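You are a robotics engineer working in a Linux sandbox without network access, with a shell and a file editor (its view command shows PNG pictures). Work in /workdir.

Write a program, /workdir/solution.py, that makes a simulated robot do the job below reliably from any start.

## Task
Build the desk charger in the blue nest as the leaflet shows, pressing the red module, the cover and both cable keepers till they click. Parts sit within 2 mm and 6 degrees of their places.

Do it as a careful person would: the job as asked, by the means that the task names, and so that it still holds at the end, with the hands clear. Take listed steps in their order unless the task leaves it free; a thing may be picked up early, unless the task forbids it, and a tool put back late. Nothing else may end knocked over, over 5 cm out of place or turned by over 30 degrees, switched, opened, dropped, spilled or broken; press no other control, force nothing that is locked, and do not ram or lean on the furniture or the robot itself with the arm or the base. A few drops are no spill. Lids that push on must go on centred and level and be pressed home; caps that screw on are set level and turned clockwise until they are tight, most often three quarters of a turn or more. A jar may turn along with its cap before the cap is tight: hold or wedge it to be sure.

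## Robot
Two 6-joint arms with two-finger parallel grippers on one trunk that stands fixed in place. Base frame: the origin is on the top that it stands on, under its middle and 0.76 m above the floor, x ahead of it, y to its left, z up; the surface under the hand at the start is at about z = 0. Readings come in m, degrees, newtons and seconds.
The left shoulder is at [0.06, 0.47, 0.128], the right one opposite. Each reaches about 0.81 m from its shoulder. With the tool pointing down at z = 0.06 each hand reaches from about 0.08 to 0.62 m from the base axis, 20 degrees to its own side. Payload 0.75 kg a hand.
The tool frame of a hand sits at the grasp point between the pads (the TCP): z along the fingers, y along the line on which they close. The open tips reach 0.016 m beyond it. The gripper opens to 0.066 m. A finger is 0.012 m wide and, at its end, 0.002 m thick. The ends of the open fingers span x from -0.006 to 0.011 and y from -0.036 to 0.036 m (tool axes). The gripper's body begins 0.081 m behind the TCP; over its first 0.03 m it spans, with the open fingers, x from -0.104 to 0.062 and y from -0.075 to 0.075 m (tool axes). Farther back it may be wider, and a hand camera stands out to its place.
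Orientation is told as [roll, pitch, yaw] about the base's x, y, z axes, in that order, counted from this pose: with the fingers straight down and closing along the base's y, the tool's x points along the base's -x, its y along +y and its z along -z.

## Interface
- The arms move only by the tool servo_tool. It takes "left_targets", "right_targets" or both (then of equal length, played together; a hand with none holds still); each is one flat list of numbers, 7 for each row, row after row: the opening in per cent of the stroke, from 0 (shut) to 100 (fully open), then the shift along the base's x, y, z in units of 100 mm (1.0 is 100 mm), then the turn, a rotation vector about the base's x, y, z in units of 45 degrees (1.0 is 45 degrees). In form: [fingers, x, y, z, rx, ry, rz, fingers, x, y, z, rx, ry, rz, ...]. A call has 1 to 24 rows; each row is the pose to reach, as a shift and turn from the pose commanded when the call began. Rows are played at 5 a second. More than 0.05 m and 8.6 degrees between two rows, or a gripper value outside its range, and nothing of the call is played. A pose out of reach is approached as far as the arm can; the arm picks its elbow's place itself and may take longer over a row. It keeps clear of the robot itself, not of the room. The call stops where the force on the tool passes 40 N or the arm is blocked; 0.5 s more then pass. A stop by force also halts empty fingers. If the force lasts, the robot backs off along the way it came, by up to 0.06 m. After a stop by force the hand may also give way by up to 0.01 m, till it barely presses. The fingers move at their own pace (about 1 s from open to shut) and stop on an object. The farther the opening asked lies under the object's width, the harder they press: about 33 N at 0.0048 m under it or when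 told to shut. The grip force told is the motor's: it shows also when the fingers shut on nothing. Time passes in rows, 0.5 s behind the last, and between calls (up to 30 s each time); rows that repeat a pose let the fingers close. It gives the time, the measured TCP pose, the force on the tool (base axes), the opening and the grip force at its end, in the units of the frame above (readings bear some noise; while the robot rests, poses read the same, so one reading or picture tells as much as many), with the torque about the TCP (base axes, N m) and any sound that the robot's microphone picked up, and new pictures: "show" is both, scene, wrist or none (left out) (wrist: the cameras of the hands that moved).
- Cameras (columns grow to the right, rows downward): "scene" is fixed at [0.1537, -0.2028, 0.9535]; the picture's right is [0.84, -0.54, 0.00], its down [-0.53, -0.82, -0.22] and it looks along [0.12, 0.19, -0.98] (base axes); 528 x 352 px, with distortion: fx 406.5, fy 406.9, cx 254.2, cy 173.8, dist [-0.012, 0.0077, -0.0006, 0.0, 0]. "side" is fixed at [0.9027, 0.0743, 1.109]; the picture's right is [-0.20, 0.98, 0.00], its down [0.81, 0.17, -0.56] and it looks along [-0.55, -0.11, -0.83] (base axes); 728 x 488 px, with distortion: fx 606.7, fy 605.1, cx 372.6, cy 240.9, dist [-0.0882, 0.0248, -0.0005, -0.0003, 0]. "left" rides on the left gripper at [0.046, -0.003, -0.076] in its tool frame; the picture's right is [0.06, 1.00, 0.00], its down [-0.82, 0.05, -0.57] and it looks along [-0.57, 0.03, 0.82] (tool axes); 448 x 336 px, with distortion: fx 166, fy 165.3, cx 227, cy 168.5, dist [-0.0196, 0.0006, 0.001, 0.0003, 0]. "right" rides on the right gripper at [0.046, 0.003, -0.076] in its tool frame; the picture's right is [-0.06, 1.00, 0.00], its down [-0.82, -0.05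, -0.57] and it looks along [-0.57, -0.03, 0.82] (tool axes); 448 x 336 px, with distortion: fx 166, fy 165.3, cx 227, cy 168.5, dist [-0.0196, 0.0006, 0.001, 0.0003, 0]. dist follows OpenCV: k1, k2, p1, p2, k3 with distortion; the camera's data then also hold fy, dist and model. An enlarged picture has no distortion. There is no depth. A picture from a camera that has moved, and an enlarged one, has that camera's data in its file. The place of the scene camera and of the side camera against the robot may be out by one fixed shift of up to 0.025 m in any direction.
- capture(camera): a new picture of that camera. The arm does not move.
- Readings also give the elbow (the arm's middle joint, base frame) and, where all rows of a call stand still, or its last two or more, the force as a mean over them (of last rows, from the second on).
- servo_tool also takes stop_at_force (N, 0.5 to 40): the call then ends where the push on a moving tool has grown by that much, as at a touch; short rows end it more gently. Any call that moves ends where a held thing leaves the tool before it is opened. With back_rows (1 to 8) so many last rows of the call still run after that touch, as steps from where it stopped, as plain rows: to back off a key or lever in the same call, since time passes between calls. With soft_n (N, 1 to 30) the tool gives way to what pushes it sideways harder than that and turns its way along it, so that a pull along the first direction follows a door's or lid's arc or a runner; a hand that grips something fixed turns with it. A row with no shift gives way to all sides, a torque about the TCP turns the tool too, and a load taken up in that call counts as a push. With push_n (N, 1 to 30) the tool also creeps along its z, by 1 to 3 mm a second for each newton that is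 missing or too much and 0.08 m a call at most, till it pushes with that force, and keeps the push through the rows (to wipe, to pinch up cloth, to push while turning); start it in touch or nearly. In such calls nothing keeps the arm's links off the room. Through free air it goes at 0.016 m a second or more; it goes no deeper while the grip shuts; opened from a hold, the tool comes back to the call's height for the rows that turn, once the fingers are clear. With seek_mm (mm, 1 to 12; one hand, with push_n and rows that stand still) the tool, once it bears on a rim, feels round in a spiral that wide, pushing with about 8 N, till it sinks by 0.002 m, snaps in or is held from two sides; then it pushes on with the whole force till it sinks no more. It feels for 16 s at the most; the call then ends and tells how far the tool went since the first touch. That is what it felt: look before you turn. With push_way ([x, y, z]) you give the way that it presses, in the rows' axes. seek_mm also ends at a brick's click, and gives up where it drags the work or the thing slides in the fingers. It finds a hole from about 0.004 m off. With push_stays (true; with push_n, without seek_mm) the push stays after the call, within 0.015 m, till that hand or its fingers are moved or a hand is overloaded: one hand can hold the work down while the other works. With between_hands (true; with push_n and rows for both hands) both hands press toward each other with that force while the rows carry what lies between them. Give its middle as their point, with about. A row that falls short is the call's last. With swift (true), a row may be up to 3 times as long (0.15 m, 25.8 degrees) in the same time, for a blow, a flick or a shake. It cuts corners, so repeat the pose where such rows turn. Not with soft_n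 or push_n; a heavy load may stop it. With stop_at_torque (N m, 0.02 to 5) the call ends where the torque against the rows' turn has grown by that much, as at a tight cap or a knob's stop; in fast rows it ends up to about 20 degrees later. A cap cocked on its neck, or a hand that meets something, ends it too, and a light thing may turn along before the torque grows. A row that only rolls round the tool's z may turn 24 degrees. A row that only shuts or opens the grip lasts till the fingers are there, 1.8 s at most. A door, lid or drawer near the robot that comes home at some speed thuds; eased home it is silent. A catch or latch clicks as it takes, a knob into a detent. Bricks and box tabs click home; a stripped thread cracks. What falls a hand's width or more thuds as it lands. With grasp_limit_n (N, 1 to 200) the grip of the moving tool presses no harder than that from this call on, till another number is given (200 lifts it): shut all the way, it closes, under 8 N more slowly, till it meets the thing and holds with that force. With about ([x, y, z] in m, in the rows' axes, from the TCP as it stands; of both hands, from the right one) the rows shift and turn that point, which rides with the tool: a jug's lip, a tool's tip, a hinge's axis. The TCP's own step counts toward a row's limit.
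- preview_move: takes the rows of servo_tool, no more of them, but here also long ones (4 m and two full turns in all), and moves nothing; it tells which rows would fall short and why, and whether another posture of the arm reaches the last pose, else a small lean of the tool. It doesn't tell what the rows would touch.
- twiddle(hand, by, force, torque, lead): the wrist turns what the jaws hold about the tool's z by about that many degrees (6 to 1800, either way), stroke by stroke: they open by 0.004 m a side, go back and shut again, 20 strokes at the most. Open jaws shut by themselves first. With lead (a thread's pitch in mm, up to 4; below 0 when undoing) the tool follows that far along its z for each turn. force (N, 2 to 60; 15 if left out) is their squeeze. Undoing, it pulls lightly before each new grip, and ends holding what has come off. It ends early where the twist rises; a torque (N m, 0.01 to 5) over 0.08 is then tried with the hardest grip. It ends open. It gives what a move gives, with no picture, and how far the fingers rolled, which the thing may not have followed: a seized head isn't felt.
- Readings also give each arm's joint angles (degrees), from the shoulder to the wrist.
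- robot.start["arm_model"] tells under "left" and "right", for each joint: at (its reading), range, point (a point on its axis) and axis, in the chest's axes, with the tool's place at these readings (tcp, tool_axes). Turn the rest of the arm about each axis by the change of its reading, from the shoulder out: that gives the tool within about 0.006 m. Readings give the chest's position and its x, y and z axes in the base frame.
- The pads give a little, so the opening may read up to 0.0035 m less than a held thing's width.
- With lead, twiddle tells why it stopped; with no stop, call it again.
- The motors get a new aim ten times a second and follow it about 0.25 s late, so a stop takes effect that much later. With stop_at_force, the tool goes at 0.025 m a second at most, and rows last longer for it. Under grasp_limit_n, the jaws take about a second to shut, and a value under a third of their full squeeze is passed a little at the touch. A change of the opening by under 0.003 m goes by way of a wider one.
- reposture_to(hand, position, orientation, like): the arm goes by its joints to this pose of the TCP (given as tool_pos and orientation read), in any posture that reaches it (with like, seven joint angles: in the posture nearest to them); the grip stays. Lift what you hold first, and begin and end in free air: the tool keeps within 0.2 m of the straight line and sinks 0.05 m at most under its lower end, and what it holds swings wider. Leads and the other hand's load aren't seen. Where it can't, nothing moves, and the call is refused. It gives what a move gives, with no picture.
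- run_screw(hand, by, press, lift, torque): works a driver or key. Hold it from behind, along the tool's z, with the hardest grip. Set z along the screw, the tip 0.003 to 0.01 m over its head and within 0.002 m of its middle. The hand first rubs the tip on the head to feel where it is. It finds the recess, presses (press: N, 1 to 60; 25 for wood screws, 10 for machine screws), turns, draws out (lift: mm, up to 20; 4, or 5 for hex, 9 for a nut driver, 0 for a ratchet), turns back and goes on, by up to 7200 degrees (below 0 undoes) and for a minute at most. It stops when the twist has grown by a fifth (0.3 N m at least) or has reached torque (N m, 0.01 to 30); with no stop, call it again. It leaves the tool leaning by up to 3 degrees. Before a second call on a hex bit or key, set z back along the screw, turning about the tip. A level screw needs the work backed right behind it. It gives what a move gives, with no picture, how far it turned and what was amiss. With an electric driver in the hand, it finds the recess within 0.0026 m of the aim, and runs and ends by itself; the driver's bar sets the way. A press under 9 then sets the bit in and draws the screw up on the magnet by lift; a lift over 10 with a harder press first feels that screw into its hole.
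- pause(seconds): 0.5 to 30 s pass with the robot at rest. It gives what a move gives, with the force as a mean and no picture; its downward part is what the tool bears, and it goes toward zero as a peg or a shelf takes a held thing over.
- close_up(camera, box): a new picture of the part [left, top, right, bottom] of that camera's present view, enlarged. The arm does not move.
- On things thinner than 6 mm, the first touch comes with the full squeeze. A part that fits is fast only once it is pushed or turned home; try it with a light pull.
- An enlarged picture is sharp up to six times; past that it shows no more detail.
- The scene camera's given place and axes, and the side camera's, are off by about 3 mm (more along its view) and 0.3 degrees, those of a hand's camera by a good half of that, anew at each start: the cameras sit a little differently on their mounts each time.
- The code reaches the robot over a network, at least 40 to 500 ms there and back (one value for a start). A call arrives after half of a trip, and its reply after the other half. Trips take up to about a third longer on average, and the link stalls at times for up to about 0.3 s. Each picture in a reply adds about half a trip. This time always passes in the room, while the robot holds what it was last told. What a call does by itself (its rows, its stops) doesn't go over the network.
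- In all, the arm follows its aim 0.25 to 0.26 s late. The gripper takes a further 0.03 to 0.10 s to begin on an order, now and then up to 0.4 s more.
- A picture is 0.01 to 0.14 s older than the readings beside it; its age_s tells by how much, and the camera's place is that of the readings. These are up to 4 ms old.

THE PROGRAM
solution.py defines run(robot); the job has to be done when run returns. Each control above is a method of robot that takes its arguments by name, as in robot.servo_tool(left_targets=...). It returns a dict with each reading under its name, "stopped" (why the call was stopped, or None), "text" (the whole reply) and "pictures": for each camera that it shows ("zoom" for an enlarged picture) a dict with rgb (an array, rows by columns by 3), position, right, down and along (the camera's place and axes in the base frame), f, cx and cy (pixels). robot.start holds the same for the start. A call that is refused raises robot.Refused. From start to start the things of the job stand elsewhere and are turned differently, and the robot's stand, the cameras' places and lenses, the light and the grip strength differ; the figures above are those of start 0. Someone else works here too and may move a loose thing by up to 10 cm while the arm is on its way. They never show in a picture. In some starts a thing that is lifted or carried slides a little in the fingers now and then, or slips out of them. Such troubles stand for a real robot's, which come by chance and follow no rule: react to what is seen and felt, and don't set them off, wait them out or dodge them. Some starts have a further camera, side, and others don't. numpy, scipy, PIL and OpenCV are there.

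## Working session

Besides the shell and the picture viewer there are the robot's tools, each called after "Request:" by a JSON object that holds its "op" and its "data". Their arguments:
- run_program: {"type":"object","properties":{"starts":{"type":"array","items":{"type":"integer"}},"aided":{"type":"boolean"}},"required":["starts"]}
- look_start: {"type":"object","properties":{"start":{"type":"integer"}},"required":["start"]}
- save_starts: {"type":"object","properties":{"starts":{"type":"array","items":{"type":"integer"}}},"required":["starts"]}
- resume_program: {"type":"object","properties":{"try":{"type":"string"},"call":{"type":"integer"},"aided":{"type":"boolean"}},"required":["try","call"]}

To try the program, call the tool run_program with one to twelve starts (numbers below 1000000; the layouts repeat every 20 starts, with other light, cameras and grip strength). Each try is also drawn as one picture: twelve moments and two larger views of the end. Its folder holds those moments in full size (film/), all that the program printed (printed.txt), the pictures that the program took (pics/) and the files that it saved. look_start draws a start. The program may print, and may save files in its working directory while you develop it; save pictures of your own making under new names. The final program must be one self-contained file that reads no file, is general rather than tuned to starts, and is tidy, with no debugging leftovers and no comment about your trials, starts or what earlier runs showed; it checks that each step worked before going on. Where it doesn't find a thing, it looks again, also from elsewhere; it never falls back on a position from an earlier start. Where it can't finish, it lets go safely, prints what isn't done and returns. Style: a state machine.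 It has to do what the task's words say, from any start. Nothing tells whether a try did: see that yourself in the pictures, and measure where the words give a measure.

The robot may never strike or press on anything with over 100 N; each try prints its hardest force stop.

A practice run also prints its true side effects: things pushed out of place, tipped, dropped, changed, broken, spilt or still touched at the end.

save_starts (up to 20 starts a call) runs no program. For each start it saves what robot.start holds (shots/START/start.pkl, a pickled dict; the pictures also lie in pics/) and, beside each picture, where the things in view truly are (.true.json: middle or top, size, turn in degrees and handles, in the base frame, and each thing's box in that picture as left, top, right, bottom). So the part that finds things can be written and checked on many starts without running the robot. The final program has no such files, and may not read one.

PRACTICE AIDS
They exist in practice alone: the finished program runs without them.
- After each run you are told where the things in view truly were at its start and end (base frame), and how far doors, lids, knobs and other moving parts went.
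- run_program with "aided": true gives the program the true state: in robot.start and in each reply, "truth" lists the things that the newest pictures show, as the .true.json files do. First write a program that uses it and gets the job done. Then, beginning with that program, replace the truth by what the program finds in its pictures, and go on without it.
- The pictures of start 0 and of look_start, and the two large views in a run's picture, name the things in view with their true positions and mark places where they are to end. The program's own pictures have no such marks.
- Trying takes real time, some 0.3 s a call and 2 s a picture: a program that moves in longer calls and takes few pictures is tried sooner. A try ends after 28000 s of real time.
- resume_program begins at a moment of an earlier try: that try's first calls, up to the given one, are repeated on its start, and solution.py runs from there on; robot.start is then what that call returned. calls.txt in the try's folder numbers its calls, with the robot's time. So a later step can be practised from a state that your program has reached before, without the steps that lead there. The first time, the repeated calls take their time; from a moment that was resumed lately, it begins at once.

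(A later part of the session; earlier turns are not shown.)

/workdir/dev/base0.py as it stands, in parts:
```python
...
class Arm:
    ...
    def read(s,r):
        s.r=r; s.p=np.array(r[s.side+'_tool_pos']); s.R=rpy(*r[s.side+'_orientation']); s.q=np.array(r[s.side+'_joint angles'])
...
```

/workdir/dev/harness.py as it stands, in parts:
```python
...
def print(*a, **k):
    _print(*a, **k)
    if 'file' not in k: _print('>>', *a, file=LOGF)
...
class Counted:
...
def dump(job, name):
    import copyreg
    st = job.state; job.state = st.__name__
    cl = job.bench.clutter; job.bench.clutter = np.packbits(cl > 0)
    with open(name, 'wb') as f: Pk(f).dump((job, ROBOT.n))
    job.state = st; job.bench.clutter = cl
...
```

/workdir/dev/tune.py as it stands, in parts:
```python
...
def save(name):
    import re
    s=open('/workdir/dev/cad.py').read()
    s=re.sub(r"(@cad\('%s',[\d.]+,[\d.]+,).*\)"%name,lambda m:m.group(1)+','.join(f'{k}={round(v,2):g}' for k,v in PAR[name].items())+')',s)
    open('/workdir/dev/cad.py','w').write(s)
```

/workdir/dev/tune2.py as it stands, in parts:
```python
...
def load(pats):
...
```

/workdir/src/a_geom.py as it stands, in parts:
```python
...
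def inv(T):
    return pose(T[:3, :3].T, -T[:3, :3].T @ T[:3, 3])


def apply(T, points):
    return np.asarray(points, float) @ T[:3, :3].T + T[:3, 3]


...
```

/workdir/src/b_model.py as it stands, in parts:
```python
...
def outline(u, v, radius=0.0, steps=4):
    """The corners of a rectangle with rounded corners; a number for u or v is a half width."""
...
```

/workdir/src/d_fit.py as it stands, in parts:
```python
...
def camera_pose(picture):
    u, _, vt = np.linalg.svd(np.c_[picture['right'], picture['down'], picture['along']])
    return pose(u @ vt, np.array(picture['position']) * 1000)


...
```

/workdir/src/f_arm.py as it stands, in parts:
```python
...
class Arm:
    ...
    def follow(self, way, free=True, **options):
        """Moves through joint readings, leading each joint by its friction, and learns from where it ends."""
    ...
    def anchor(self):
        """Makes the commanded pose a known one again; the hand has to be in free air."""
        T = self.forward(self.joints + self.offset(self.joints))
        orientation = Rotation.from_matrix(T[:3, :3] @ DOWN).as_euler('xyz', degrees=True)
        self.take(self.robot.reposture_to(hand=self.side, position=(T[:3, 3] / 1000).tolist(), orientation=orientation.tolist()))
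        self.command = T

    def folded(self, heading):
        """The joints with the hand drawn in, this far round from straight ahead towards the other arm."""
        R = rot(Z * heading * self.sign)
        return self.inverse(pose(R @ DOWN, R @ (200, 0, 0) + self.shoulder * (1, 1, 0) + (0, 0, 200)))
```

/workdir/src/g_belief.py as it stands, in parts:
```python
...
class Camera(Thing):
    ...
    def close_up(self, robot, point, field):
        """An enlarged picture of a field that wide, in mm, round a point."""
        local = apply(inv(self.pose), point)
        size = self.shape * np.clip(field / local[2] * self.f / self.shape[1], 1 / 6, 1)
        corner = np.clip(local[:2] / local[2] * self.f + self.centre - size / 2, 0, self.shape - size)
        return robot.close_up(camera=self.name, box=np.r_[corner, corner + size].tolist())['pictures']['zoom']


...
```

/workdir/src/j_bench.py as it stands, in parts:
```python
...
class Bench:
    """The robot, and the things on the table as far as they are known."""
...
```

```bash
cd /workdir; cat src/k_job.py dev/harness.py dev/mk.py dev/lg.sh dev/lab.py dev/pano7.py dev/mont.py
```

```text
# ---------------------------------------------------------------- the job

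class Job:
    """The state machine. Each state is a method that returns the next one."""

    def __init__(self, robot):
        self.bench = Bench(robot)
        self.done, self.troubles, self.spoilt = 0, 0, []
        self.part = self.plan = None
        self.state = self.survey

    def run(self):
        while self.state:
            try:
                self.state = self.state()
            except Trouble as trouble:
                print(f'{self.step.name}: {trouble}')
                self.state = self.recover

    @property
    def step(self):
        return STEPS[self.done]

    @property
    def base(self):
        names = [step.name for step in STEPS]
        return self.bench.fitted[names.index(self.step.base)] if self.step.base in names else self.bench.nest

    def seats(self):
        base = self.base
        return [base.pose @ twin @ self.step.seat for twin in (NEST.twins if base.kind is NEST else [np.eye(4)])]

    def seat(self):
        """The part's seat, turned as near to the part as it may be."""
        T = self.part.pose
        if self.part.holder and self.plan.final:
            T = self.plan.goal
        return min((twin_near(self.step.kind, seat, T) for seat in self.seats()), key=lambda seat: angle(seat @ inv(T)))

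    def tool_for(self, T):
        """The tool's pose that puts the held part at T."""
        return T @ inv(self.part.local)

    def misfit(self):
        """The step from the seat to the part, in the seat's axes."""
        seat = self.seat()
        middle = shift(*self.step.kind.model.middle)
        return both(seat).T @ gap(self.part.pose @ middle, seat @ middle)

    def survey(self):
        for arm in self.bench.arms:
            arm.anchor()
        raise NotImplementedError

    def find(self):
        bench = self.bench
        self.part = next(part for part in bench.parts if part.kind is self.step.kind and part not in bench.fitted)
        place = self.part.middle
        bench.use(bench.nearest_arm(place))
        if not bench.locate(self.part, place, 14):
            raise Trouble('not found')
        return self.choose

    def choose(self):
        bench, part = self.bench, self.part

        def penalties(arm, tools):
            cost = np.full(len(tools), 0.0 if arm is bench.arm else 0.4)
            for tool in self.spoilt:
                cost += 1.5 * (np.linalg.norm(tools[:, :3, :3] - tool[:3, :3], axis=(1, 2)) < 0.5)
            return cost

        self.plan = plan_transfer(bench.arms, part.kind, part.pose, self.seats(), bench.room(without=part), penalties)
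        if self.plan is None:
            raise Trouble('there is no way to take hold of it')
        if self.plan.arm is not bench.arm:
            bench.use(self.plan.arm)
        return self.pick

    def pick(self):
        bench, part, plan = self.bench, self.part, self.plan
        arm, size = bench.arm, part.kind.model.size

        def above(height):
            tool = part.pose @ plan.grip
            return shift(*unit(Z - tool[2, 1] * tool[:3, 1]) * height) @ tool

        arm.opening = min(plan.width + PICK_SPARE, Arm.STROKE)
        bench.go(above(32))
        if not bench.track(bench.picture(part.middle, 1.1 * size + 12), part, sliding(2, 3)):
            raise Trouble('it is no longer where it was seen')
        arm.glide(above(16), 5)
        arm.settle(above(16), (1.5, 1.5, 3), 2)
        arm.glide(above(0), 3)
        arm.settle(above(0), (1.2, 1.2, 0.7), 3)
        arm.grip(0, grasp_limit_n=part.kind.squeeze)
        if not -4 < arm.width - plan.width < 2.5:
            self.spoilt.append(part.pose @ plan.grip)
            raise Trouble('the fingers did not close on it as planned')
        bench.belief.hand(part, arm)
        self.centre_in_pads((0.3, 2, 0.2, 4, 1, 4))
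        arm.glide(raised(arm.pose, 12), 4, free=False)
        arm.glide(raised(arm.pose, 22))
        self.check_hold(bench.picture(part.middle, 1.1 * size + 10))
        return self.carry

    def centre_in_pads(self, slack):
        """Takes in that the pads have moved the part by about the slack, and hold it square between them."""
        part, belief = self.part, self.bench.belief
        belief.loosen([part], np.array(slack, float))
        closing = part.local[:3, :3] @ self.plan.grip[:3, 1]
        grip = self.plan.grip[:3, 3] + self.plan.grip[:3, :3] @ TIP
        R = aligning(closing, Y) @ part.local[:3, :3]
        belief.assume(part, Thing(None, np.eye(4), part.holder), part.holder.pose @ pose(R, apply(part.local, grip) * (1, 0, 1) - R @ grip),
                      (ANY, 0.25, ANY, 1.5, ANY, 1.0))

    def check_hold(self, view):
        bench = self.bench
        if bench.arm.width < self.plan.width - 5:
            raise Trouble('it has slipped out of the fingers')
        if not bench.track(view, self.part, np.array([2, 0.2, 2, 2, 6, 1.5]), need=0.4):
            raise Trouble('it is not in the fingers as it should be')

    def carry(self):
        goal = self.seat() if self.plan.final else self.plan.goal
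        self.bench.go(self.tool_for(raised(goal, 24 + self.step.sink * self.plan.final)))
        return self.align if self.plan.final else self.put_down

    def put_down(self):
        bench, part, goal = self.bench, self.part, self.plan.goal
        self.check_hold(bench.picture(part.middle, 1.1 * part.kind.model.size + 10))
        bench.arm.glide(self.tool_for(raised(goal, 4)), 5)
        bench.arm.glide(self.tool_for(raised(goal, -1)), 1.5, free=False)
        self.let_go(PICK_SPARE)
        return self.find

    def let_go(self, spare):
        bench, arm = self.bench, self.bench.arm
        bench.belief.hand(self.part, None)
        arm.grip(self.plan.width + spare)
        arm.glide(raised(arm.pose, 12), 3, free=False)
        arm.glide(raised(arm.pose, 16))

    def look_at_work(self, point, field):
        """Looks at the nest and what is fitted in it."""
        bench = self.bench
        view = bench.picture(point, field)
        seen = [bench.track(view, thing, sliding(1, 1)) for thing in dict.fromkeys([self.base, *bench.fitted[:1], bench.nest])]
        return view, any(seen)

    def align(self):
        bench, step = self.bench, self.step
        for height, field in ((16, 70), (4, 40)):
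            bench.arm.glide(self.tool_for(raised(self.seat(), step.sink + height)), 5)
            view, seen = self.look_at_work(self.seat()[:3, 3] + (0, 0, 0.5 * step.kind.model.high[2] + step.sink),
                                           max(0.9 * step.kind.model.size, 45) + field)
            if not seen:
                raise Trouble('its place is not where it was')
            self.check_hold(view)
        return self.insert

    def insert(self):
        bench, step, arm = self.bench, self.step, self.bench.arm
        for attempt in range(4):
            hover = self.tool_for(raised(self.seat(), step.sink + 2.5))
            arm.glide(hover, 2, free=attempt == 0)
            arm.settle(hover, (0.5, 0.5, 1.5), 3)
            arm.glide(self.tool_for(raised(self.seat(), step.sink - 4)), 1, free=False)
            if self.misfit()[2] > step.sink - 1.2 and attempt > 1:
                arm.seek(-Z, 8, 3)
                print([l for l in arm.text.split('\n') if 'first touch' in l or 'sound' in l or 'heard' in l], arm.text[:200])
            if self.misfit()[2] < step.sink - 1.2:
                arm.glide(self.tool_for(raised(self.seat(), -2)), 1.5, free=False)
            view, seen = self.look_at_work(self.part.middle, max(0.9 * step.kind.model.size, 45) + 20)
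            self.check_hold(view)
            if self.misfit()[2] < (step.sink - 1.2 if step.press else 1.0):
                self.let_go(SEAT_SPARE)
                return self.press if step.press else self.check
        raise Trouble('it does not go in')

    def press(self):
        bench, step, arm = self.bench, self.step, self.bench.arm
        bench.belief.loosen([self.part], spread(0.5, 1.5))
        bench.track(bench.picture(self.part.middle, 0.9 * step.kind.model.size + 25), self.part, spread(1, 3))
        arm.opening = 0
        for spot in step.press:
            point = apply(self.part.pose, spot)
            heading = np.degrees(np.arctan2(*(point - arm.shoulder)[1::-1]))
            leans = np.repeat((0, 8, 16, 24), 2)
            R = np.array([rot(Z * heading) @ rot(Y * -lean) @ rot(Z * (yaw_of(self.part.pose) - heading + 90 + 180 * k)) @ DOWN
                          for k, lean in enumerate(leans)])
            tools = pose(R, point - R @ TIP)
            cost = arm.strain(tools) + (leans / 16) ** 2 + np.abs(arm.aim(tools) - arm.joints)[:, 5] / 400
            tool = tools[cost.argmin()]
            bench.go(raised(tool, 15))
            arm.glide(raised(tool, 3), 4)
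            arm.settle(raised(tool, 3), (0.6, 0.6, 1.5), 3)
            for depth in (5, 10, 15, 20, 28, 36, 44):
                stopped = arm.glide(raised(tool, -depth), 4, free=False)
                print('press', depth, gap(arm.pose, tool).round(1), arm.force, stopped, arm.heard)
                if stopped or arm.heard:
                    break
            arm.glide(raised(tool, 8), 3, free=False)
            arm.opening = Arm.STROKE
            arm.glide(raised(tool, 30))
        return self.check

    def check(self):
        bench, part = self.bench, self.part
        bench.belief.loosen([part], spread(0.7, 1.5))
        if bench.fitted:
            bench.belief.loosen(bench.fitted + [part], sliding(0.4, 0.4))
        views = []
        for _ in range(2):
            views.append(bench.view_of(part.middle, 125 + 0.4 * part.kind.model.size, max(part.kind.model.size, 50) + 25, views))
            seen = bench.track(views[-1], part, spread(1.5, 4))
            for thing in dict.fromkeys([self.base, *bench.fitted[:1], bench.nest]):
                bench.track(views[-1], thing, sliding(1, 1))
        misfit = self.misfit()
        print('CHECK', self.step.name, seen, misfit.round(2))
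        if not seen or np.linalg.norm(misfit[:3]) > 2.5 or np.linalg.norm(misfit[3:5]) > 5:
            raise Trouble('it does not sit in its place')
        bench.fitted.append(part)
        self.done, self.troubles, self.spoilt = self.done + 1, 0, []
        return self.find if self.done < len(STEPS) else self.finish

    def recover(self):
        return None

    def finish(self):
        for arm in self.bench.arms:
            self.bench.park(arm)
        return None


def run(robot):
    Job(robot).run()


# ================= development harness (not part of the final program)
import pickle, os, sys, time, io, json, traceback
from PIL import Image
np.set_printoptions(precision=2, suppress=True, linewidth=200)

LOGF = open('log.txt', 'w', buffering=1)
def log(*a): print(*a, file=LOGF)
_print = print
def print(*a, **k):
    _print(*a, **k)
    if 'file' not in k: _print('>>', *a, file=LOGF)
KINDS = {k: v for k, v in globals().items() if isinstance(v, Kind)}; KINDS.update(FP=FINGERS[1], FM=FINGERS[-1])
KNAME = {id(v): k for k, v in KINDS.items()}
def nm(t): return KNAME.get(id(t.kind), 'cam')
class Counted:
    def __init__(s, r): s.r, s.n, s.start, s.Refused, s.truth, s.pics, s.clock = r, 0, r.start, r.Refused, {}, 0, 0; s.see(r.start)
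    def see(s, rep):
        s.clock = rep.get('clock', s.clock); s.last = rep
        names = {t['name'] for t in rep.get('truth', [])}
        for n in names: s.truth[n] = [t for t in rep['truth'] if t['name'] == n]
    def __getattr__(s, k):
        f = getattr(s.r, k)
        def g(**kw):
            rep = f(**kw); s.n += 1; s.see(rep)
            if rep.get('stopped'): log('   STOPPED', s.n, rep['stopped'])
            snd = {k: v for k, v in rep.items() if 'sound' in k or 'hear' in k}
            if snd: log('   SOUND', s.n, snd)
            return rep
        return g
class Pk(pickle.Pickler):
    def persistent_id(s, o):
        if isinstance(o, Counted): return 'robot'
        if isinstance(o, Kind): return 'K' + KNAME[id(o)]
        if isinstance(o, type) and o.__name__ in globals() and globals()[o.__name__] is o: return 'C' + o.__name__
        if o is WORLD: return 'CWORLD'
class Up(pickle.Unpickler):
    def persistent_load(s, p): return ROBOT if p == 'robot' else KINDS[p[1:]] if p[0] == 'K' else globals()[p[1:]]
def flat(o):
    return o
def dump(job, name):
    import copyreg
    st = job.state; job.state = st.__name__
    cl = job.bench.clutter; job.bench.clutter = np.packbits(cl > 0)
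    with open(name, 'wb') as f: Pk(f).dump((job, ROBOT.n))
    job.state = st; job.bench.clutter = cl
def load(name):
    job, n = Up(open(name, 'rb')).load(); ROBOT.n = n
    job.bench.clutter = np.unpackbits(job.bench.clutter).reshape(Room.SHAPE).astype(np.float32)
    job.state = getattr(job, CONFIG.get('state') or job.state)
    return job
def overlay(view, thing, T, ok):
    if not hasattr(view, 'im'): return
    c = Contour(view, thing.kind.model, T, 1500)
    if len(c.index) > 5:
        c.lay(T); c.search(4)
        for p, v in zip(c.pixels, c.support()):
            x, y = int(round(p[0])), int(round(p[1]))
            if 0 <= x < view.im.shape[1] and 0 <= y < view.im.shape[0]: view.im[y, x] = ((0, 255, 255) if v > 0.35 else (255, 0, 255)) if ok else (255, 0, 0)
    Image.fromarray(view.im).save(view.name + 'o.png')
def wrap(cls, name):
    def deco(f):
        old = getattr(cls, name)
        def new(*a, **k): return f(old, *a, **k)
        new.__name__ = name
        setattr(cls, name, new)
    return deco
os.makedirs('v', exist_ok=True)
@wrap(Camera, 'close_up')
def _(old, cam, *a):
    p = old(cam, *a); ROBOT.pic = p; return p
@wrap(Bench, 'picture')
def _(old, b, point, field):
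    v = old(b, point, field); v.name = 'v/%04d' % ROBOT.n; v.im = ROBOT.pic['rgb'].copy(); Image.fromarray(v.im).save(v.name + '.png')
    with open(v.name + '.pkl', 'wb') as f:
        pickle.dump(dict(f=v.f, centre=v.centre, camera=v.camera, tool=b.arm.pose, width=b.arm.width, side=b.arm.side, q=b.arm.joints,
                         things=[(nm(t), t.pose, bool(t.holder), t in b.fitted) for t in [b.tray, b.nest] + b.parts], truth=ROBOT.last.get('truth')), f)
    return v
SEEN = []
@wrap(Belief, 'sight')
def _(old, *a, **k):
    r = old(*a, **k); SEEN.append(r); return r
@wrap(Belief, 'surprise')
def _(old, *a):
    r = old(*a); Belief.last = r; return r
@wrap(Bench, 'track')
def _(old, b, view, thing, *a, **k):
    SEEN.clear(); Belief.last = -1
    before = thing.pose
    ok = old(b, view, thing, *a, **k)
    T = max(SEEN, key=lambda r: r[1])[0]
    log('   track', view.name[2:], nm(thing), 'OK' if ok else 'NO', 'sup', np.array([r[1] for r in SEEN]), 'inn', gap(T, before), 'z %.1f' % Belief.last)
    overlay(view, thing, T, ok)
    return ok
@wrap(Bench, 'adopt')
def _(old, b, view, thing, T):
    old(b, view, thing, T); overlay(view, thing, T, True)
    log('   adopt', view.name[2:], nm(thing), thing.middle, 'yaw %.1f tilt %.1f' % (yaw_of(T), tilt_of(T)))
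@wrap(Arm, 'follow')
def _(old, arm, way, free=True, **k):
    q0 = arm.joints; r = old(arm, way, free, **k)
    log('     mv', ROBOT.n, arm.side[0], 'free' if free else 'cont', 'to', arm.pose[:3, 3], 'miss', gap(arm.pose, arm.true_pose(np.array(way[-1])))[:3], 'F', arm.force, 'w %.1f' % arm.width)
    if not r: MOVES.write(json.dumps([arm.side, list(q0), list(way[-1]), list(arm.joints), list(arm.inverse(arm.command)), list(arm.friction), len(way), free, list(arm.force), list(ROBOT.last[arm.side + '_ft_torque'])]) + '\n')
    return r
MOVES = open('moves.txt', 'w', buffering=1)
@wrap(Job, 'misfit')
def _(old, job):
    r = old(job); log('   misfit', r); return r
@wrap(Job, 'choose')
def _(old, job):
    r = old(job); p = job.plan
    log('   plan %.2f' % p.cost, p.arm.side, 'w', p.width, 'final' if p.final else 'stage', 'lean %.0f/%.0f' % (180 - tilt_of(job.part.pose @ p.grip), 180 - tilt_of(p.goal @ p.grip)), 'tip', apply(p.grip, TIP), 'goal', p.goal[:3, 3])
    return r
TN = {'lower housing': HOUSING, 'main board': BOARD, 'light guide': GUIDE, 'cooling block': COOLER, 'control module': MODULE, 'mains inlet': INLET,
      'orange port block': ORANGE_PORT, 'blue port block': BLUE_PORT, 'top cover': COVER, 'cable keeper': KEEPER}
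def aided_survey(job):
    b = job.bench
    for arm in b.arms: arm.anchor()
    for arm in b.arms:
        arm.follow([arm.joints + (0, -4, 0, 0, 0, 0), arm.folded(max(abs(arm.joints[0]), 50)), arm.folded(150)])
    ROBOT.capture(camera='scene')
    def T_of(t, kind):
        R = rot(Z * (t['yaw'] + 180 * (kind is INLET))) @ (rot(Y * 90) if t.get('tilt', 0) > 45 else np.eye(3))
        return pose(R, np.array(t['centre']) * 1000 - R @ kind.model.middle)
    b.tray.local = T_of(ROBOT.truth['kit tray'][0], TRAY); b.tray.local[2, 3] = 0; b.belief.admit(b.tray, sliding(3, 0.6))
    b.nest.local = T_of(ROBOT.truth['assembly nest'][0], NEST); b.belief.admit(b.nest, sliding(3, 1))
    for n, kind in TN.items():
        for t in ROBOT.truth.get(n, []):
            b.parts.append(Thing(kind, T_of(t, kind))); b.belief.admit(b.parts[-1], spread(5, 10))
    for n, h in (('closing jig', (45, 35)), ('torn foam tray', (60, 60))):
        for t in ROBOT.truth.get(n, []):
            P = apply(pose(rot(Z * t['yaw']), np.array(t['centre']) * 1000), np.c_[outline(t['size'][0] * 500, t['size'][1] * 500), np.zeros(4)])
            cv2.fillConvexPoly(b.clutter, Room.cells(P)[:, ::-1].copy(), 1.0)
    return job.find
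if CONFIG.get('aided'):
    aided_survey.__name__ = 'survey'; Job.survey = aided_survey
def run(robot):
    global ROBOT
    ROBOT = Counted(robot)
    job = load(CONFIG['resume']) if CONFIG.get('resume') else Job(ROBOT)
    os.makedirs('st', exist_ok=True)
    t0 = time.time()
    def spy(name):
        old = getattr(Job, name)
        def new(job):
            job.state = getattr(job, name)
            dump(job, 'st/%04d_%s.pkl' % (ROBOT.n, name))
            log('STATE', ROBOT.n, STEPS[min(job.done, 10)].name, name, 't=%.0f real=%.0f' % (ROBOT.clock, time.time() - t0))
            if job.done >= CONFIG.get('until', 99): return None
            return old(job)
        new.__name__ = name
        setattr(Job, name, new)
    for name in STATES: 
        if hasattr(Job, name): spy(name)
    job.state = getattr(job, job.state.__name__)
    try: job.run()
    except Exception: print(traceback.format_exc()[-1500:])
    print('END done', job.done, 'calls', ROBOT.n, 't=%.0f real=%.0f cpu=%.0f' % (ROBOT.clock, time.time() - t0, time.process_time()))
STATES = 'survey find choose pick carry put_down align insert release press check recover finish give_up search inspect'.split()
# usage: mk.py [final] | key=value ...
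import sys,glob,json
code=''.join(open(f).read() for f in sorted(glob.glob('/workdir/src/*.py')))
if sys.argv[1:]!=['final']:
    cfg={}
    for a in sys.argv[1:]:
        k,v=a.split('='); cfg[k]=int(v) if v.lstrip('-').isdigit() else v
    if 'resume' in cfg: cfg['resume']=glob.glob('/workdir/runs/'+cfg['resume'])[0]; print(cfg['resume'])
    code+='\nCONFIG = %r\n'%cfg+open('/workdir/dev/harness.py').read()
    if 'extra' in cfg: code+=open('/workdir/dev/'+cfg['extra']).read()
compile(code,'solution.py','exec'); open('/workdir/solution.py','w').write(code)
#!/bin/bash
# lg.sh run from_call lines
awk -v n=$2 '/^STATE/ && $2>=n {c=1} c' /workdir/runs/$1/log.txt | grep -v "^left\|^right\|^chest" | sed -E 's/ +/ /g; s/\[ /[/g; s/ \]/]/g' | cut -c1-${4:-130} | head -${3:-40}
import sys,pickle,glob,time,json,os
from PIL import Image
import numpy as np
np.set_printoptions(precision=3,suppress=True,linewidth=170)
def src(*names):
    return ''.join(open(f).read() for f in sorted(glob.glob('/workdir/src/*.py')) if not names or os.path.basename(f)[0] in names)
def logs(pat):
    out=[]
    for d in sorted(glob.glob('/workdir/runs/'+pat)):
        if not os.path.exists(d+'/log.pkl'): continue
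        for e in pickle.load(open(d+'/log.pkl','rb')):
            e['dir']=d; e['run']=os.path.basename(d); out.append(e)
    return out
def pic_of(e):
    return dict(e['cam'],rgb=np.array(Image.open(f"{e['dir']}/{e['name']}.png").convert('RGB')))
def sheet(ims,cols,out='/workdir/pics/z.png'):
    h=max(i.shape[0] for i in ims); w=max(i.shape[1] for i in ims)
    W=np.zeros((h*((len(ims)+cols-1)//cols),w*cols,3),np.uint8)
    for k,i in enumerate(ims): W[k//cols*h:k//cols*h+i.shape[0],k%cols*w:k%cols*w+i.shape[1]]=i
    Image.fromarray(W).save(out)
def draw(view,model,T,label='',k=1,base=None):
    import cv2
    g=sys.modules['__main__'].__dict__
    im=np.clip(view.rgb,0,255).astype(np.uint8) if base is None else base
    if k!=1 and base is None: im=cv2.resize(im,None,fx=k,fy=k,interpolation=cv2.INTER_CUBIC)
    c=g['Contour'](view,model,T,3000)
    if len(c.index)>3:
        c.lay(T); c.search(4); s=c.support()
        for p,v in zip((c.pixels+0.5)*k-0.5,s):
            x,y=int(round(p[0])),int(round(p[1]))
            if 0<=x<im.shape[1] and 0<=y<im.shape[0]: im[y,x]=(0,255,255) if v>0.35 else (255,0,255)
    if label: cv2.putText(im,label,(3,12),0,0.4,(255,255,0))
    return im
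def ortho(view,T,z,xr,yr,s,grid=10):
    import cv2
    g=sys.modules['__main__'].__dict__
    xs=np.arange(-xr*s,xr*s+1)/s; ys=-np.arange(-yr*s,yr*s+1)/s
    Xg,Yg=np.meshgrid(xs,ys)
    uv=view.project(g['apply'](T,np.dstack([Xg,Yg,0*Xg+z])))[0].astype('f4')
    im=np.clip(cv2.remap(view.rgb,uv,None,cv2.INTER_CUBIC),0,255).astype(np.uint8)
    for x in range(-(xr//grid)*grid,xr+1,grid):
        im[::4,int((x+xr)*s)]=(255,0,0); cv2.putText(im,str(x),(int((x+xr)*s)+1,10),0,0.33,(255,255,0))
    for y in range(-(yr//grid)*grid,yr+1,grid):
        im[int((yr-y)*s),::4]=(255,0,0); cv2.putText(im,str(y),(1,int((yr-y)*s)-1),0,0.33,(255,255,0))
    return im
def truth_pose(t):
    g=sys.modules['__main__'].__dict__
    return g['pose'](g['rot']([0,0,t['yaw']]),np.array(t['centre'])*1000)
def pano7(s):
    L=[e for e in logs('007_start%d'%s)]
    tiles=[pic_of(e) for e in L if e['name'].startswith('tile')]; full=[pic_of(e) for e in L if e['name']=='scene'][0]
    f=tiles[0]['f']; los=[-np.array([t['cx'],t['cy']])*f/t['f'] for t in tiles]; his=[(np.array(t['rgb'].shape[1::-1])-[t['cx'],t['cy']])*f/t['f'] for t in tiles]
    lo,hi=np.min(los,0),np.max(his,0); rgb=np.zeros((*(hi-lo).astype(int)[::-1],3),np.uint8)
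    for t in tiles:
        k=f/t['f']; cv2.warpAffine(t['rgb'],np.array([[k,0,-lo[0]-k*t['cx']],[0,k,-lo[1]-k*t['cy']]]),rgb.shape[1::-1],rgb,cv2.INTER_LINEAR,cv2.BORDER_TRANSPARENT)
    return dict(tiles[0],rgb=rgb,f=f,cx=-lo[0],cy=-lo[1]),full,L
#!/usr/bin/env python3
import sys
from PIL import Image, ImageDraw
# usage: mont.py out cols scale files...
out,cols,sc=sys.argv[1],int(sys.argv[2]),float(sys.argv[3]); fs=sys.argv[4:]
ims=[Image.open(f).convert('RGB') for f in fs]
w=int(max(i.width for i in ims)*sc);h=int(max(i.height for i in ims)*sc)
W=Image.new('RGB',(w*cols,h*((len(ims)+cols-1)//cols)))
for k,i in enumerate(ims):
    i=i.resize((int(i.width*sc),int(i.height*sc)),Image.LANCZOS) if sc!=1 else i
    ImageDraw.Draw(i).text((2,2),fs[k].split('/')[-1][:-4],fill=(255,255,0))
    W.paste(i,((k%cols)*w,(k//cols)*h))
W.save(out)
```

View /workdir/start0/pics/000_side.png

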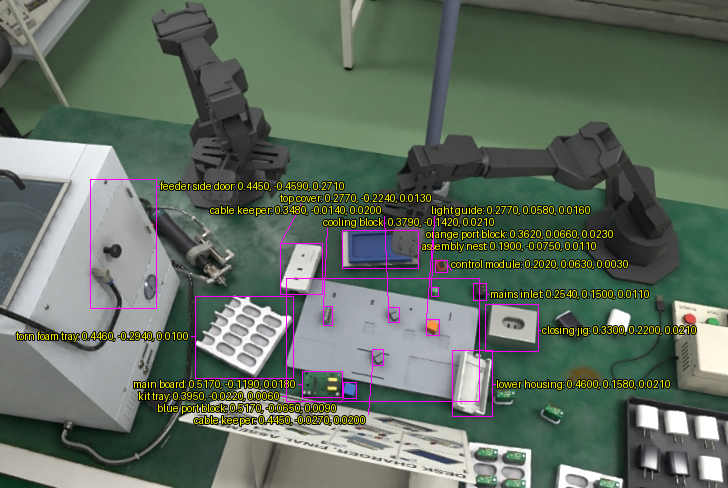

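```bash
cd /workdir; ls runs; ls shots/0 shots/0/pics; cat dev/t_rec.py dev/t_fit.py dev/x2.py; cat dev/e7.py; python - <<'E'
import pickle,numpy as np,json
np.set_printoptions(precision=2,suppress=True)
for s in range(20):
    d=pickle.load(open(f'shots/{s}/start.pkl','rb'))
    p=d['pictures']['scene']
    print(s,list(d['pictures']),np.array(p['position']),np.array(p['along']),p['rgb'].shape,round(p['f']))
E
```

```text
003_start0
004_start1
005_start1
006_start1
007_start0
007_start14
007_start3
007_start8
008_start0
008_start3
009_start0
009_start7
010_start3
011_start0
011_start7
012_start3
012_start7
013_start7
014_start7
015_start2
015_start3
016_start2
016_start3
016_start7
016_start9
017_start9
018_start3
018_start9
019_start1
019_start3
019_start5
019_start9
shots/0:
pics
start.pkl

shots/0/pics:
000_left.json
000_left.png
000_left.true.json
000_right.json
000_right.png
000_right.true.json
000_scene.json
000_scene.png
000_scene.true.json
000_side.json
000_side.png
000_side.true.json
exec(open('/workdir/dev/data7.py').read())
rng=np.random.default_rng(0); bad=[]
for n,K,v in views(sys.argv[1]):
    if n=='assembly_nest' and v.e['name'][-1]!='0': continue
    t=v.e['truth']; c=np.array(t['centre'])*1000; m=K.model
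    fl=[0] if t['foot_top_z'][0]<0.004 else [12]
    t0=time.time(); F=recognise(v,K,c+np.r_[rng.normal(0,3,2),0],fl,15); s=F[0]
    dy=(yaw_of(s.T)-t['yaw']+(180 if n=='mains_inlet' else 0)); per=360/len(K.twins); dy=(dy+per/2)%per-per/2
    err=apply(s.T,m.middle)-c; ok=abs(tilt_of(s.T)-t['tilt'])<5 and np.linalg.norm(err)<8 and (t['tilt']>45 or abs(dy)<5)
    print(v.e['run'][9:],v.e['name'][:6],'OK ' if ok else 'BAD','tilt %d/%d dy %.0f'%(tilt_of(s.T),t['tilt'],dy),'sup %.2f col %.2f'%(s.support,s.colour),' '.join('%.2f'%f.score for f in F[:3]),'%.1fs'%(time.time()-t0))
    if not ok: bad.append(draw(v,m,s.T,v.e['run']+v.e['name']))
if bad: sheet(bad[:8],4,'/workdir/pics/bad%s.png'%sys.argv[2])
import sys; sys.path.insert(0,'/workdir/dev')
from lab import *
exec(src())
K={k:v for k,v in globals().items() if isinstance(v,Kind)}
exec(open('/workdir/dev/cad2.py').read()); S=seats(PP(json.load(open('/workdir/dev/P.json'))))
st={}; rng=np.random.default_rng(0); t0=time.time()
for n,(f,T,mem,asm,s,held) in enumerate(pickle.load(open('/tmp/tuned.pkl','rb'))):
    if s<0.55: continue
    d=pickle.load(open(f,'rb')); v=View(dict(rgb=np.array(Image.open(f[:-4]+'.png')),f=d['f'],cx=d['centre'][0],cy=d['centre'][1]),d['camera'])
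    fing=[(FINGERS[s].model,d['tool']@shift(0,s*d['width']/2,0)) for s in SIDES]+[(K[t[0]].model,t[1]) for t in d['things'] if t[2] and asm]
    Ts=[T@S[k][i] if asm else T for k,i in mem]
    for (k,i),U in zip(mem,Ts):
        if k in('NEST','HOUSING') and n%3: continue
        v.blockers=fing+[(K[k2].model,U2) for (k2,_),U2 in zip(mem,Ts) if U2 is not U]
        m=K[k].model
        if Contour(v,m,U).share<0.3: continue
        U0,s0,_=fit(m,U,[v],(1.6,1.0),(U,np.diag(1/spread(.3,.5)**2)))
        for _ in range(2):
            sp=spread(2,min(6,200/m.size)); mid=shift(*m.middle); U1=nudged(U0@mid,rng.normal(size=6)*sp)@inv(mid)
            scale=v.f/v.project(apply(U,m.middle))[1]
            L=lever(U1[:3,3]-apply(U1,m.middle)); C=L@np.diag(sp**2)@L.T; pr=(U1,np.linalg.inv(6*C))
            if sys.argv[1]=='old': U2,s2,_=fit(m,U1,[v],[w for w in (14,9,6,4,2.5,1.6,1.0) if w<max(0.04*scale*m.size,4)],pr)
            else: U2,s2,_=fit(m,anneal(m,U1,v,C),[v],(2.5,1.6,1.0),pr)
            if s2>s0+.02: U0,s0=U2,s2
            e=np.linalg.norm(v.project(apply(U2,m.hull))[0]-v.project(apply(U0,m.hull))[0],axis=1).max()/scale
            st.setdefault((k,'asm' if asm else 'held' if held else 'loose'),[]).append((e,s0,s2))
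for k,v in sorted(st.items()):
    v=np.array(v); print('%-22s'%(k,),len(v),'err50/90',np.percentile(v[:,0],[50,90]).round(2),'bad %.2f'%np.mean(v[:,0]>1),'sup',np.percentile(v[:,1],[5,50]).round(2),'supbad',np.median(v[v[:,0]>1,2]/v[v[:,0]>1,1]).round(2) if (v[:,0]>1).any() else '')
print(time.time()-t0)

STEPS = [STEPS[0]] + STEPS[8:]
for k in (HOUSING, COVER, KEEPER): k.squeeze = 28
def insert(self):
    bench, step, arm = self.bench, self.step, self.bench.arm
    for attempt in range(3):
        hover = self.tool_for(raised(self.seat(), step.sink + 2.5))
        arm.glide(hover, 2, free=attempt == 0)
        arm.settle(hover, (0.5, 0.5, 1.5), 2)
        arm.glide(self.tool_for(raised(self.seat(), step.sink - 4)), 1, free=False)
        if self.misfit()[2] < step.sink - 1.2:
            arm.glide(self.tool_for(raised(self.seat(), -1)), 1.5, free=False)
            self.misfit()
        arm.bear_down(TIP, 3); log('   bear', arm.force)
        self.misfit()
        view, seen = self.look_at_work(self.part.middle, max(0.9 * step.kind.model.size, 45) + 40)
        self.check_hold(view)
        if self.misfit()[2] < (step.sink - 1.2 if step.press else 1.5): break
    self.let_go(SEAT_SPARE)
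    return self.press if step.press else self.check
Job.insert = insert
def press(self):
    bench, step, arm, part = self.bench, self.step, self.bench.arm, self.part
    bench.belief.loosen([self.part], spread(0.5, 1.5))
    views = []
    for _ in range(2):
        views.append(bench.view_of(part.middle, 125 + 0.4 * part.kind.model.size, max(part.kind.model.size, 50) + 25, views))
        seen = bench.track(views[-1], part, spread(1.5, 4))
        for thing in dict.fromkeys([self.base, *bench.fitted[:1], bench.nest]):
            bench.track(views[-1], thing, sliding(1, 1))
    self.misfit()
    arm.opening = 0
    for spot in step.press:
        point = apply(self.part.pose, spot)
        heading = np.degrees(np.arctan2(*(point - arm.shoulder)[1::-1]))
        leans = np.repeat((0, 8, 16, 24), 2)
        R = np.array([rot(Z * heading) @ rot(Y * -lean) @ rot(Z * (yaw_of(self.part.pose) - heading + 90 + 180 * k)) @ DOWN
                      for k, lean in enumerate(leans)])
        tools = pose(R, point - R @ TIP)
        cost = arm.strain(tools) + (leans / 16) ** 2 + np.abs(arm.aim(tools) - arm.joints)[:, 5] / 400
        tool = tools[cost.argmin()]
        bench.go(raised(tool, 15))
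        arm.glide(raised(tool, 3), 4)
        arm.settle(raised(tool, 3), (0.6, 0.6, 1.5), 2)
        arm.glide(raised(tool, -2), 1.5, free=False)
        for force in (3, 6, 10, 14, 18, 22, 26, 30):
            stopped = arm.bear_down(TIP, force)
            log('   press', force, 'lean', leans[cost.argmin()], gap(arm.pose, tool).round(1), arm.force, stopped, arm.heard)
            if stopped: break
            MOVES.write(json.dumps([arm.side, 0, 0, list(arm.joints), list(arm.inverse(arm.command)), 0, 0, 'press', list(arm.force), list(ROBOT.last[arm.side + '_ft_torque'])]) + '\n')
        arm.glide(raised(tool, 8), 3, free=False)
        arm.opening = Arm.STROKE
        arm.glide(raised(tool, 30))
    return self.check
Job.press = press
def qrows(a,qs,**kw):
    P=[fk(a.side,q) for q in qs]
    rws=[[a.g,*((x-a.cp)*10),*(np.degrees(rv(y@a.cR.T))/45)] for x,y in P]
    r=a.robot.servo_tool(**{a.side+'_targets':[float(x) for row in rws for x in row]},**kw)
    a.cp,a.cR=P[-1]; a.read(r); return r
def run(robot):
    T=robot.start['truth']; nest=[t for t in T if t['name']=='assembly nest'][0]
    side='left' if nest['centre'][1]>0 else 'right'; other='left' if side=='right' else 'right'
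    b=Arm(robot,other); jmove(b,*fk(other,ik(other,b.p+[0,0.1 if other=='left' else -0.1,0.05],b.R)))
    a=Arm(robot,side)
    c=np.array(nest['centre']); s=1 if side=='right' else -1
    P=np.array([c[0],c[1],0.14]); 
    r=robot.reposture_to(hand=side,position=[float(x) for x in P],orientation=[0,0,s*60.])
    a.read(r); a.cp=P.copy(); a.cR=rpy(0,0,s*60)
    q0=ik(side,a.cp,a.cR); E=np.eye(7); h=np.radians(s*a.q[0]); H=Rz(h); R=a.cR.copy()
    K=[0,1,3,4,5,6]
    def line(ps): qrows(a,[ik(side,P+H@np.array(p)/1000,R) for p in ps])
    for name,zs in (('fast',[8,8,4,0]),('slow',[8,8,8,7,6,5,4,3,2,1,0])):
        out=[]
        for d in [0]*4+list(np.arange(1,11)*0.2):
            line([(d,d,z) for z in zs]); out.append(H.T@(a.p-P)*1000-[d,d,0])
        print(name); print(np.array(out).T.round(1))
    out=[]
    for d in [0]*4+list(np.arange(1,11)*0.2):
        line([(d,d+y,z) for y,z in [(5,8),(5,8),(5,8),(4,7),(3,6),(2,5),(1,4),(0,3),(0,2),(0,1),(0,0)]]); out.append(H.T@(a.p-P)*1000-[d,d,0])
    print('side'); print(np.array(out).T.round(1))
    q0=ik(side,a.p,a.R)+[0.06,-.85,0,-.5,0,0,0]; qrows(a,[q0]); qa=ik(side,a.p,a.R); p0=a.p.copy()
    for k in range(1,30):
        qrows(a,[q0+E[5]*.05*k]); print(k,np.round(H.T@(a.p-p0)*1000,1),(ik(side,a.p,a.R)-qa)[K].round(2),a.q[K],a.r[side+'_ft_force'])
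0 ['scene', 'right', 'left', 'side'] [ 0.15 -0.2   0.95] [ 0.12  0.19 -0.98] (352, 528, 3) 406
1 ['scene', 'right', 'left', 'side'] [0.1  0.05 0.96] [ 0.22 -0.12 -0.97] (352, 528, 3) 378
2 ['scene', 'right', 'left', 'side'] [ 0.04 -0.23  0.93] [ 0.26  0.24 -0.94] (352, 528, 3) 414
3 ['scene', 'right', 'left', 'side'] [ 0.13 -0.33  0.97] [ 0.18  0.33 -0.93] (352, 528, 3) 475
4 ['scene', 'right', 'left', 'side'] [-0.05 -0.02  0.95] [ 0.33  0.01 -0.94] (352, 528, 3) 388
5 ['scene', 'right', 'left', 'side'] [ 0.1  -0.24  1.  ] [ 0.22  0.1  -0.97] (352, 528, 3) 382
6 ['scene', 'right', 'left', 'side'] [0.09 0.16 0.97] [ 0.19 -0.11 -0.98] (352, 528, 3) 354
7 ['scene', 'right', 'left', 'side'] [ 0.08 -0.12  0.97] [ 0.17  0.   -0.99] (352, 528, 3) 346
8 ['scene', 'right', 'left', 'side'] [0.1  0.27 0.97] [ 0.17 -0.3  -0.94] (352, 528, 3) 470
9 ['scene', 'right', 'left', 'side'] [-0.03  0.05  0.96] [ 0.3   0.03 -0.95] (352, 528, 3) 377
10 ['scene', 'right', 'left', 'side'] [ 0.05 -0.08  0.95] [ 0.23 -0.02 -0.97] (352, 528, 3) 339
11 ['scene', 'right', 'left', 'side'] [0.1  0.21 0.96] [ 0.19 -0.18 -0.97] (352, 528, 3) 373
12 ['scene', 'right', 'left', 'side'] [ 0.09 -0.05  0.96] [ 0.19 -0.   -0.98] (352, 528, 3) 362
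13 ['scene', 'right', 'left', 'side'] [0.15 0.06 0.97] [ 0.13 -0.02 -0.99] (352, 528, 3) 353
14 ['scene', 'right', 'left', 'side'] [0.99 0.22 1.06] [-0.6  -0.24 -0.77] (352, 528, 3) 483
15 ['scene', 'right', 'left', 'side'] [0.1  0.02 1.01] [ 0.15 -0.03 -0.99] (352, 528, 3) 339
16 ['scene', 'right', 'left', 'side'] [ 0.13 -0.2   0.97] [ 0.16  0.17 -0.97] (352, 528, 3) 391
17 ['scene', 'right', 'left', 'side'] [-0.06  0.13  1.02] [ 0.35 -0.06 -0.93] (352, 528, 3) 402
18 ['scene', 'right', 'left', 'side'] [0.09 0.2  0.97] [ 0.24 -0.2  -0.95] (352, 528, 3) 400
19 ['scene', 'right', 'left', 'side'] [0.26 0.06 0.99] [-0.02 -0.08 -1.  ] (352, 528, 3) 474
```

```bash
cd /workdir; python - <<'E'
import re
p='src/g_belief.py'; s=open(p).read()
s=s.replace('''        return robot.close_up(camera=self.name, box=np.r_[corner, corner + size].tolist())['pictures']['zoom']
''','''        return self.enlarged(robot, corner, size)

    def enlarged(self, robot, corner, size):
        return robot.close_up(camera=self.name, box=np.r_[corner, corner + size].tolist())['pictures']['zoom']

    def panorama(self, robot, area, resolution):
        """One picture of an area, with about that many pixels to the mm, joined from enlarged ones."""
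        local = apply(inv(self.pose), area)
        pixels = (local[:, :2] / local[:, 2:] * self.f + self.centre).astype(np.float32)
        low, high = np.maximum(pixels.min(0), 0), np.minimum(pixels.max(0), self.shape)
        size = self.shape / (resolution * local[:, 2].mean() / self.f)
        counts = np.ceil((high - low - 6) / (size - 6)).astype(int)
        tiles = []
        for corner in itertools.product(*(np.linspace(a, b, n) for a, b, n in zip(low, high - size, counts))):
            frame = outline(*np.c_[corner, corner + size]).astype(np.float32)
            if cv2.intersectConvexConvex(frame, cv2.convexHull(pixels))[0] > 100:
                tiles.append(self.enlarged(robot, np.array(corner), size))
        f = tiles[0]['f']
        first = np.min([-np.array([t['cx'], t['cy']]) * f / t['f'] for t in tiles], axis=0)
        last = np.max([(t['rgb'].shape[1::-1] - np.array([t['cx'], t['cy']])) * f / t['f'] for t in tiles], axis=0)
        rgb = np.zeros((*(last - first).astype(int)[::-1], 3), np.uint8)
        for tile in tiles:
            k = f / tile['f']
            cv2.warpAffine(tile['rgb'], np.c_[k * np.eye(2), -first - k * np.array([tile['cx'], tile['cy']])],
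                           rgb.shape[1::-1], rgb, cv2.INTER_LINEAR, cv2.BORDER_TRANSPARENT)
        return dict(rgb=rgb, f=f, cx=-first[0], cy=-first[1])
''')
open(p,'w').write(s)
E
cat > dev/x3.py <<'E'

def run(robot):
    global ROBOT
    ROBOT = Counted(robot)
    b = Bench(ROBOT)
    for arm in b.arms: arm.anchor()
    for arm in b.arms:
        arm.follow([arm.joints + (0, -4, 0, 0, 0, 0), arm.folded(max(abs(arm.joints[0]), 50)), arm.folded(150)])
    rep = ROBOT.capture(camera='scene'); full = rep['pictures']['scene']
    truth = dict(ROBOT.truth)
    cam = Camera('scene', full, camera_pose(full))
    n = ROBOT.n
    pano = cam.panorama(ROBOT, np.c_[outline((70, 590), (-420, 380)), np.zeros(4)], 1.5)
    print('tiles', ROBOT.n - n, pano['rgb'].shape, list(robot.start['pictures']))
    Image.fromarray(pano['rgb']).save('pano.png')
    pickle.dump(dict(f=pano['f'], cx=pano['cx'], cy=pano['cy'], camera=cam.pose, truth=truth), open('pano.pkl', 'wb'))
E
python dev/mk.py aided=1 extra=x3.py
```

```text
(no output)
```

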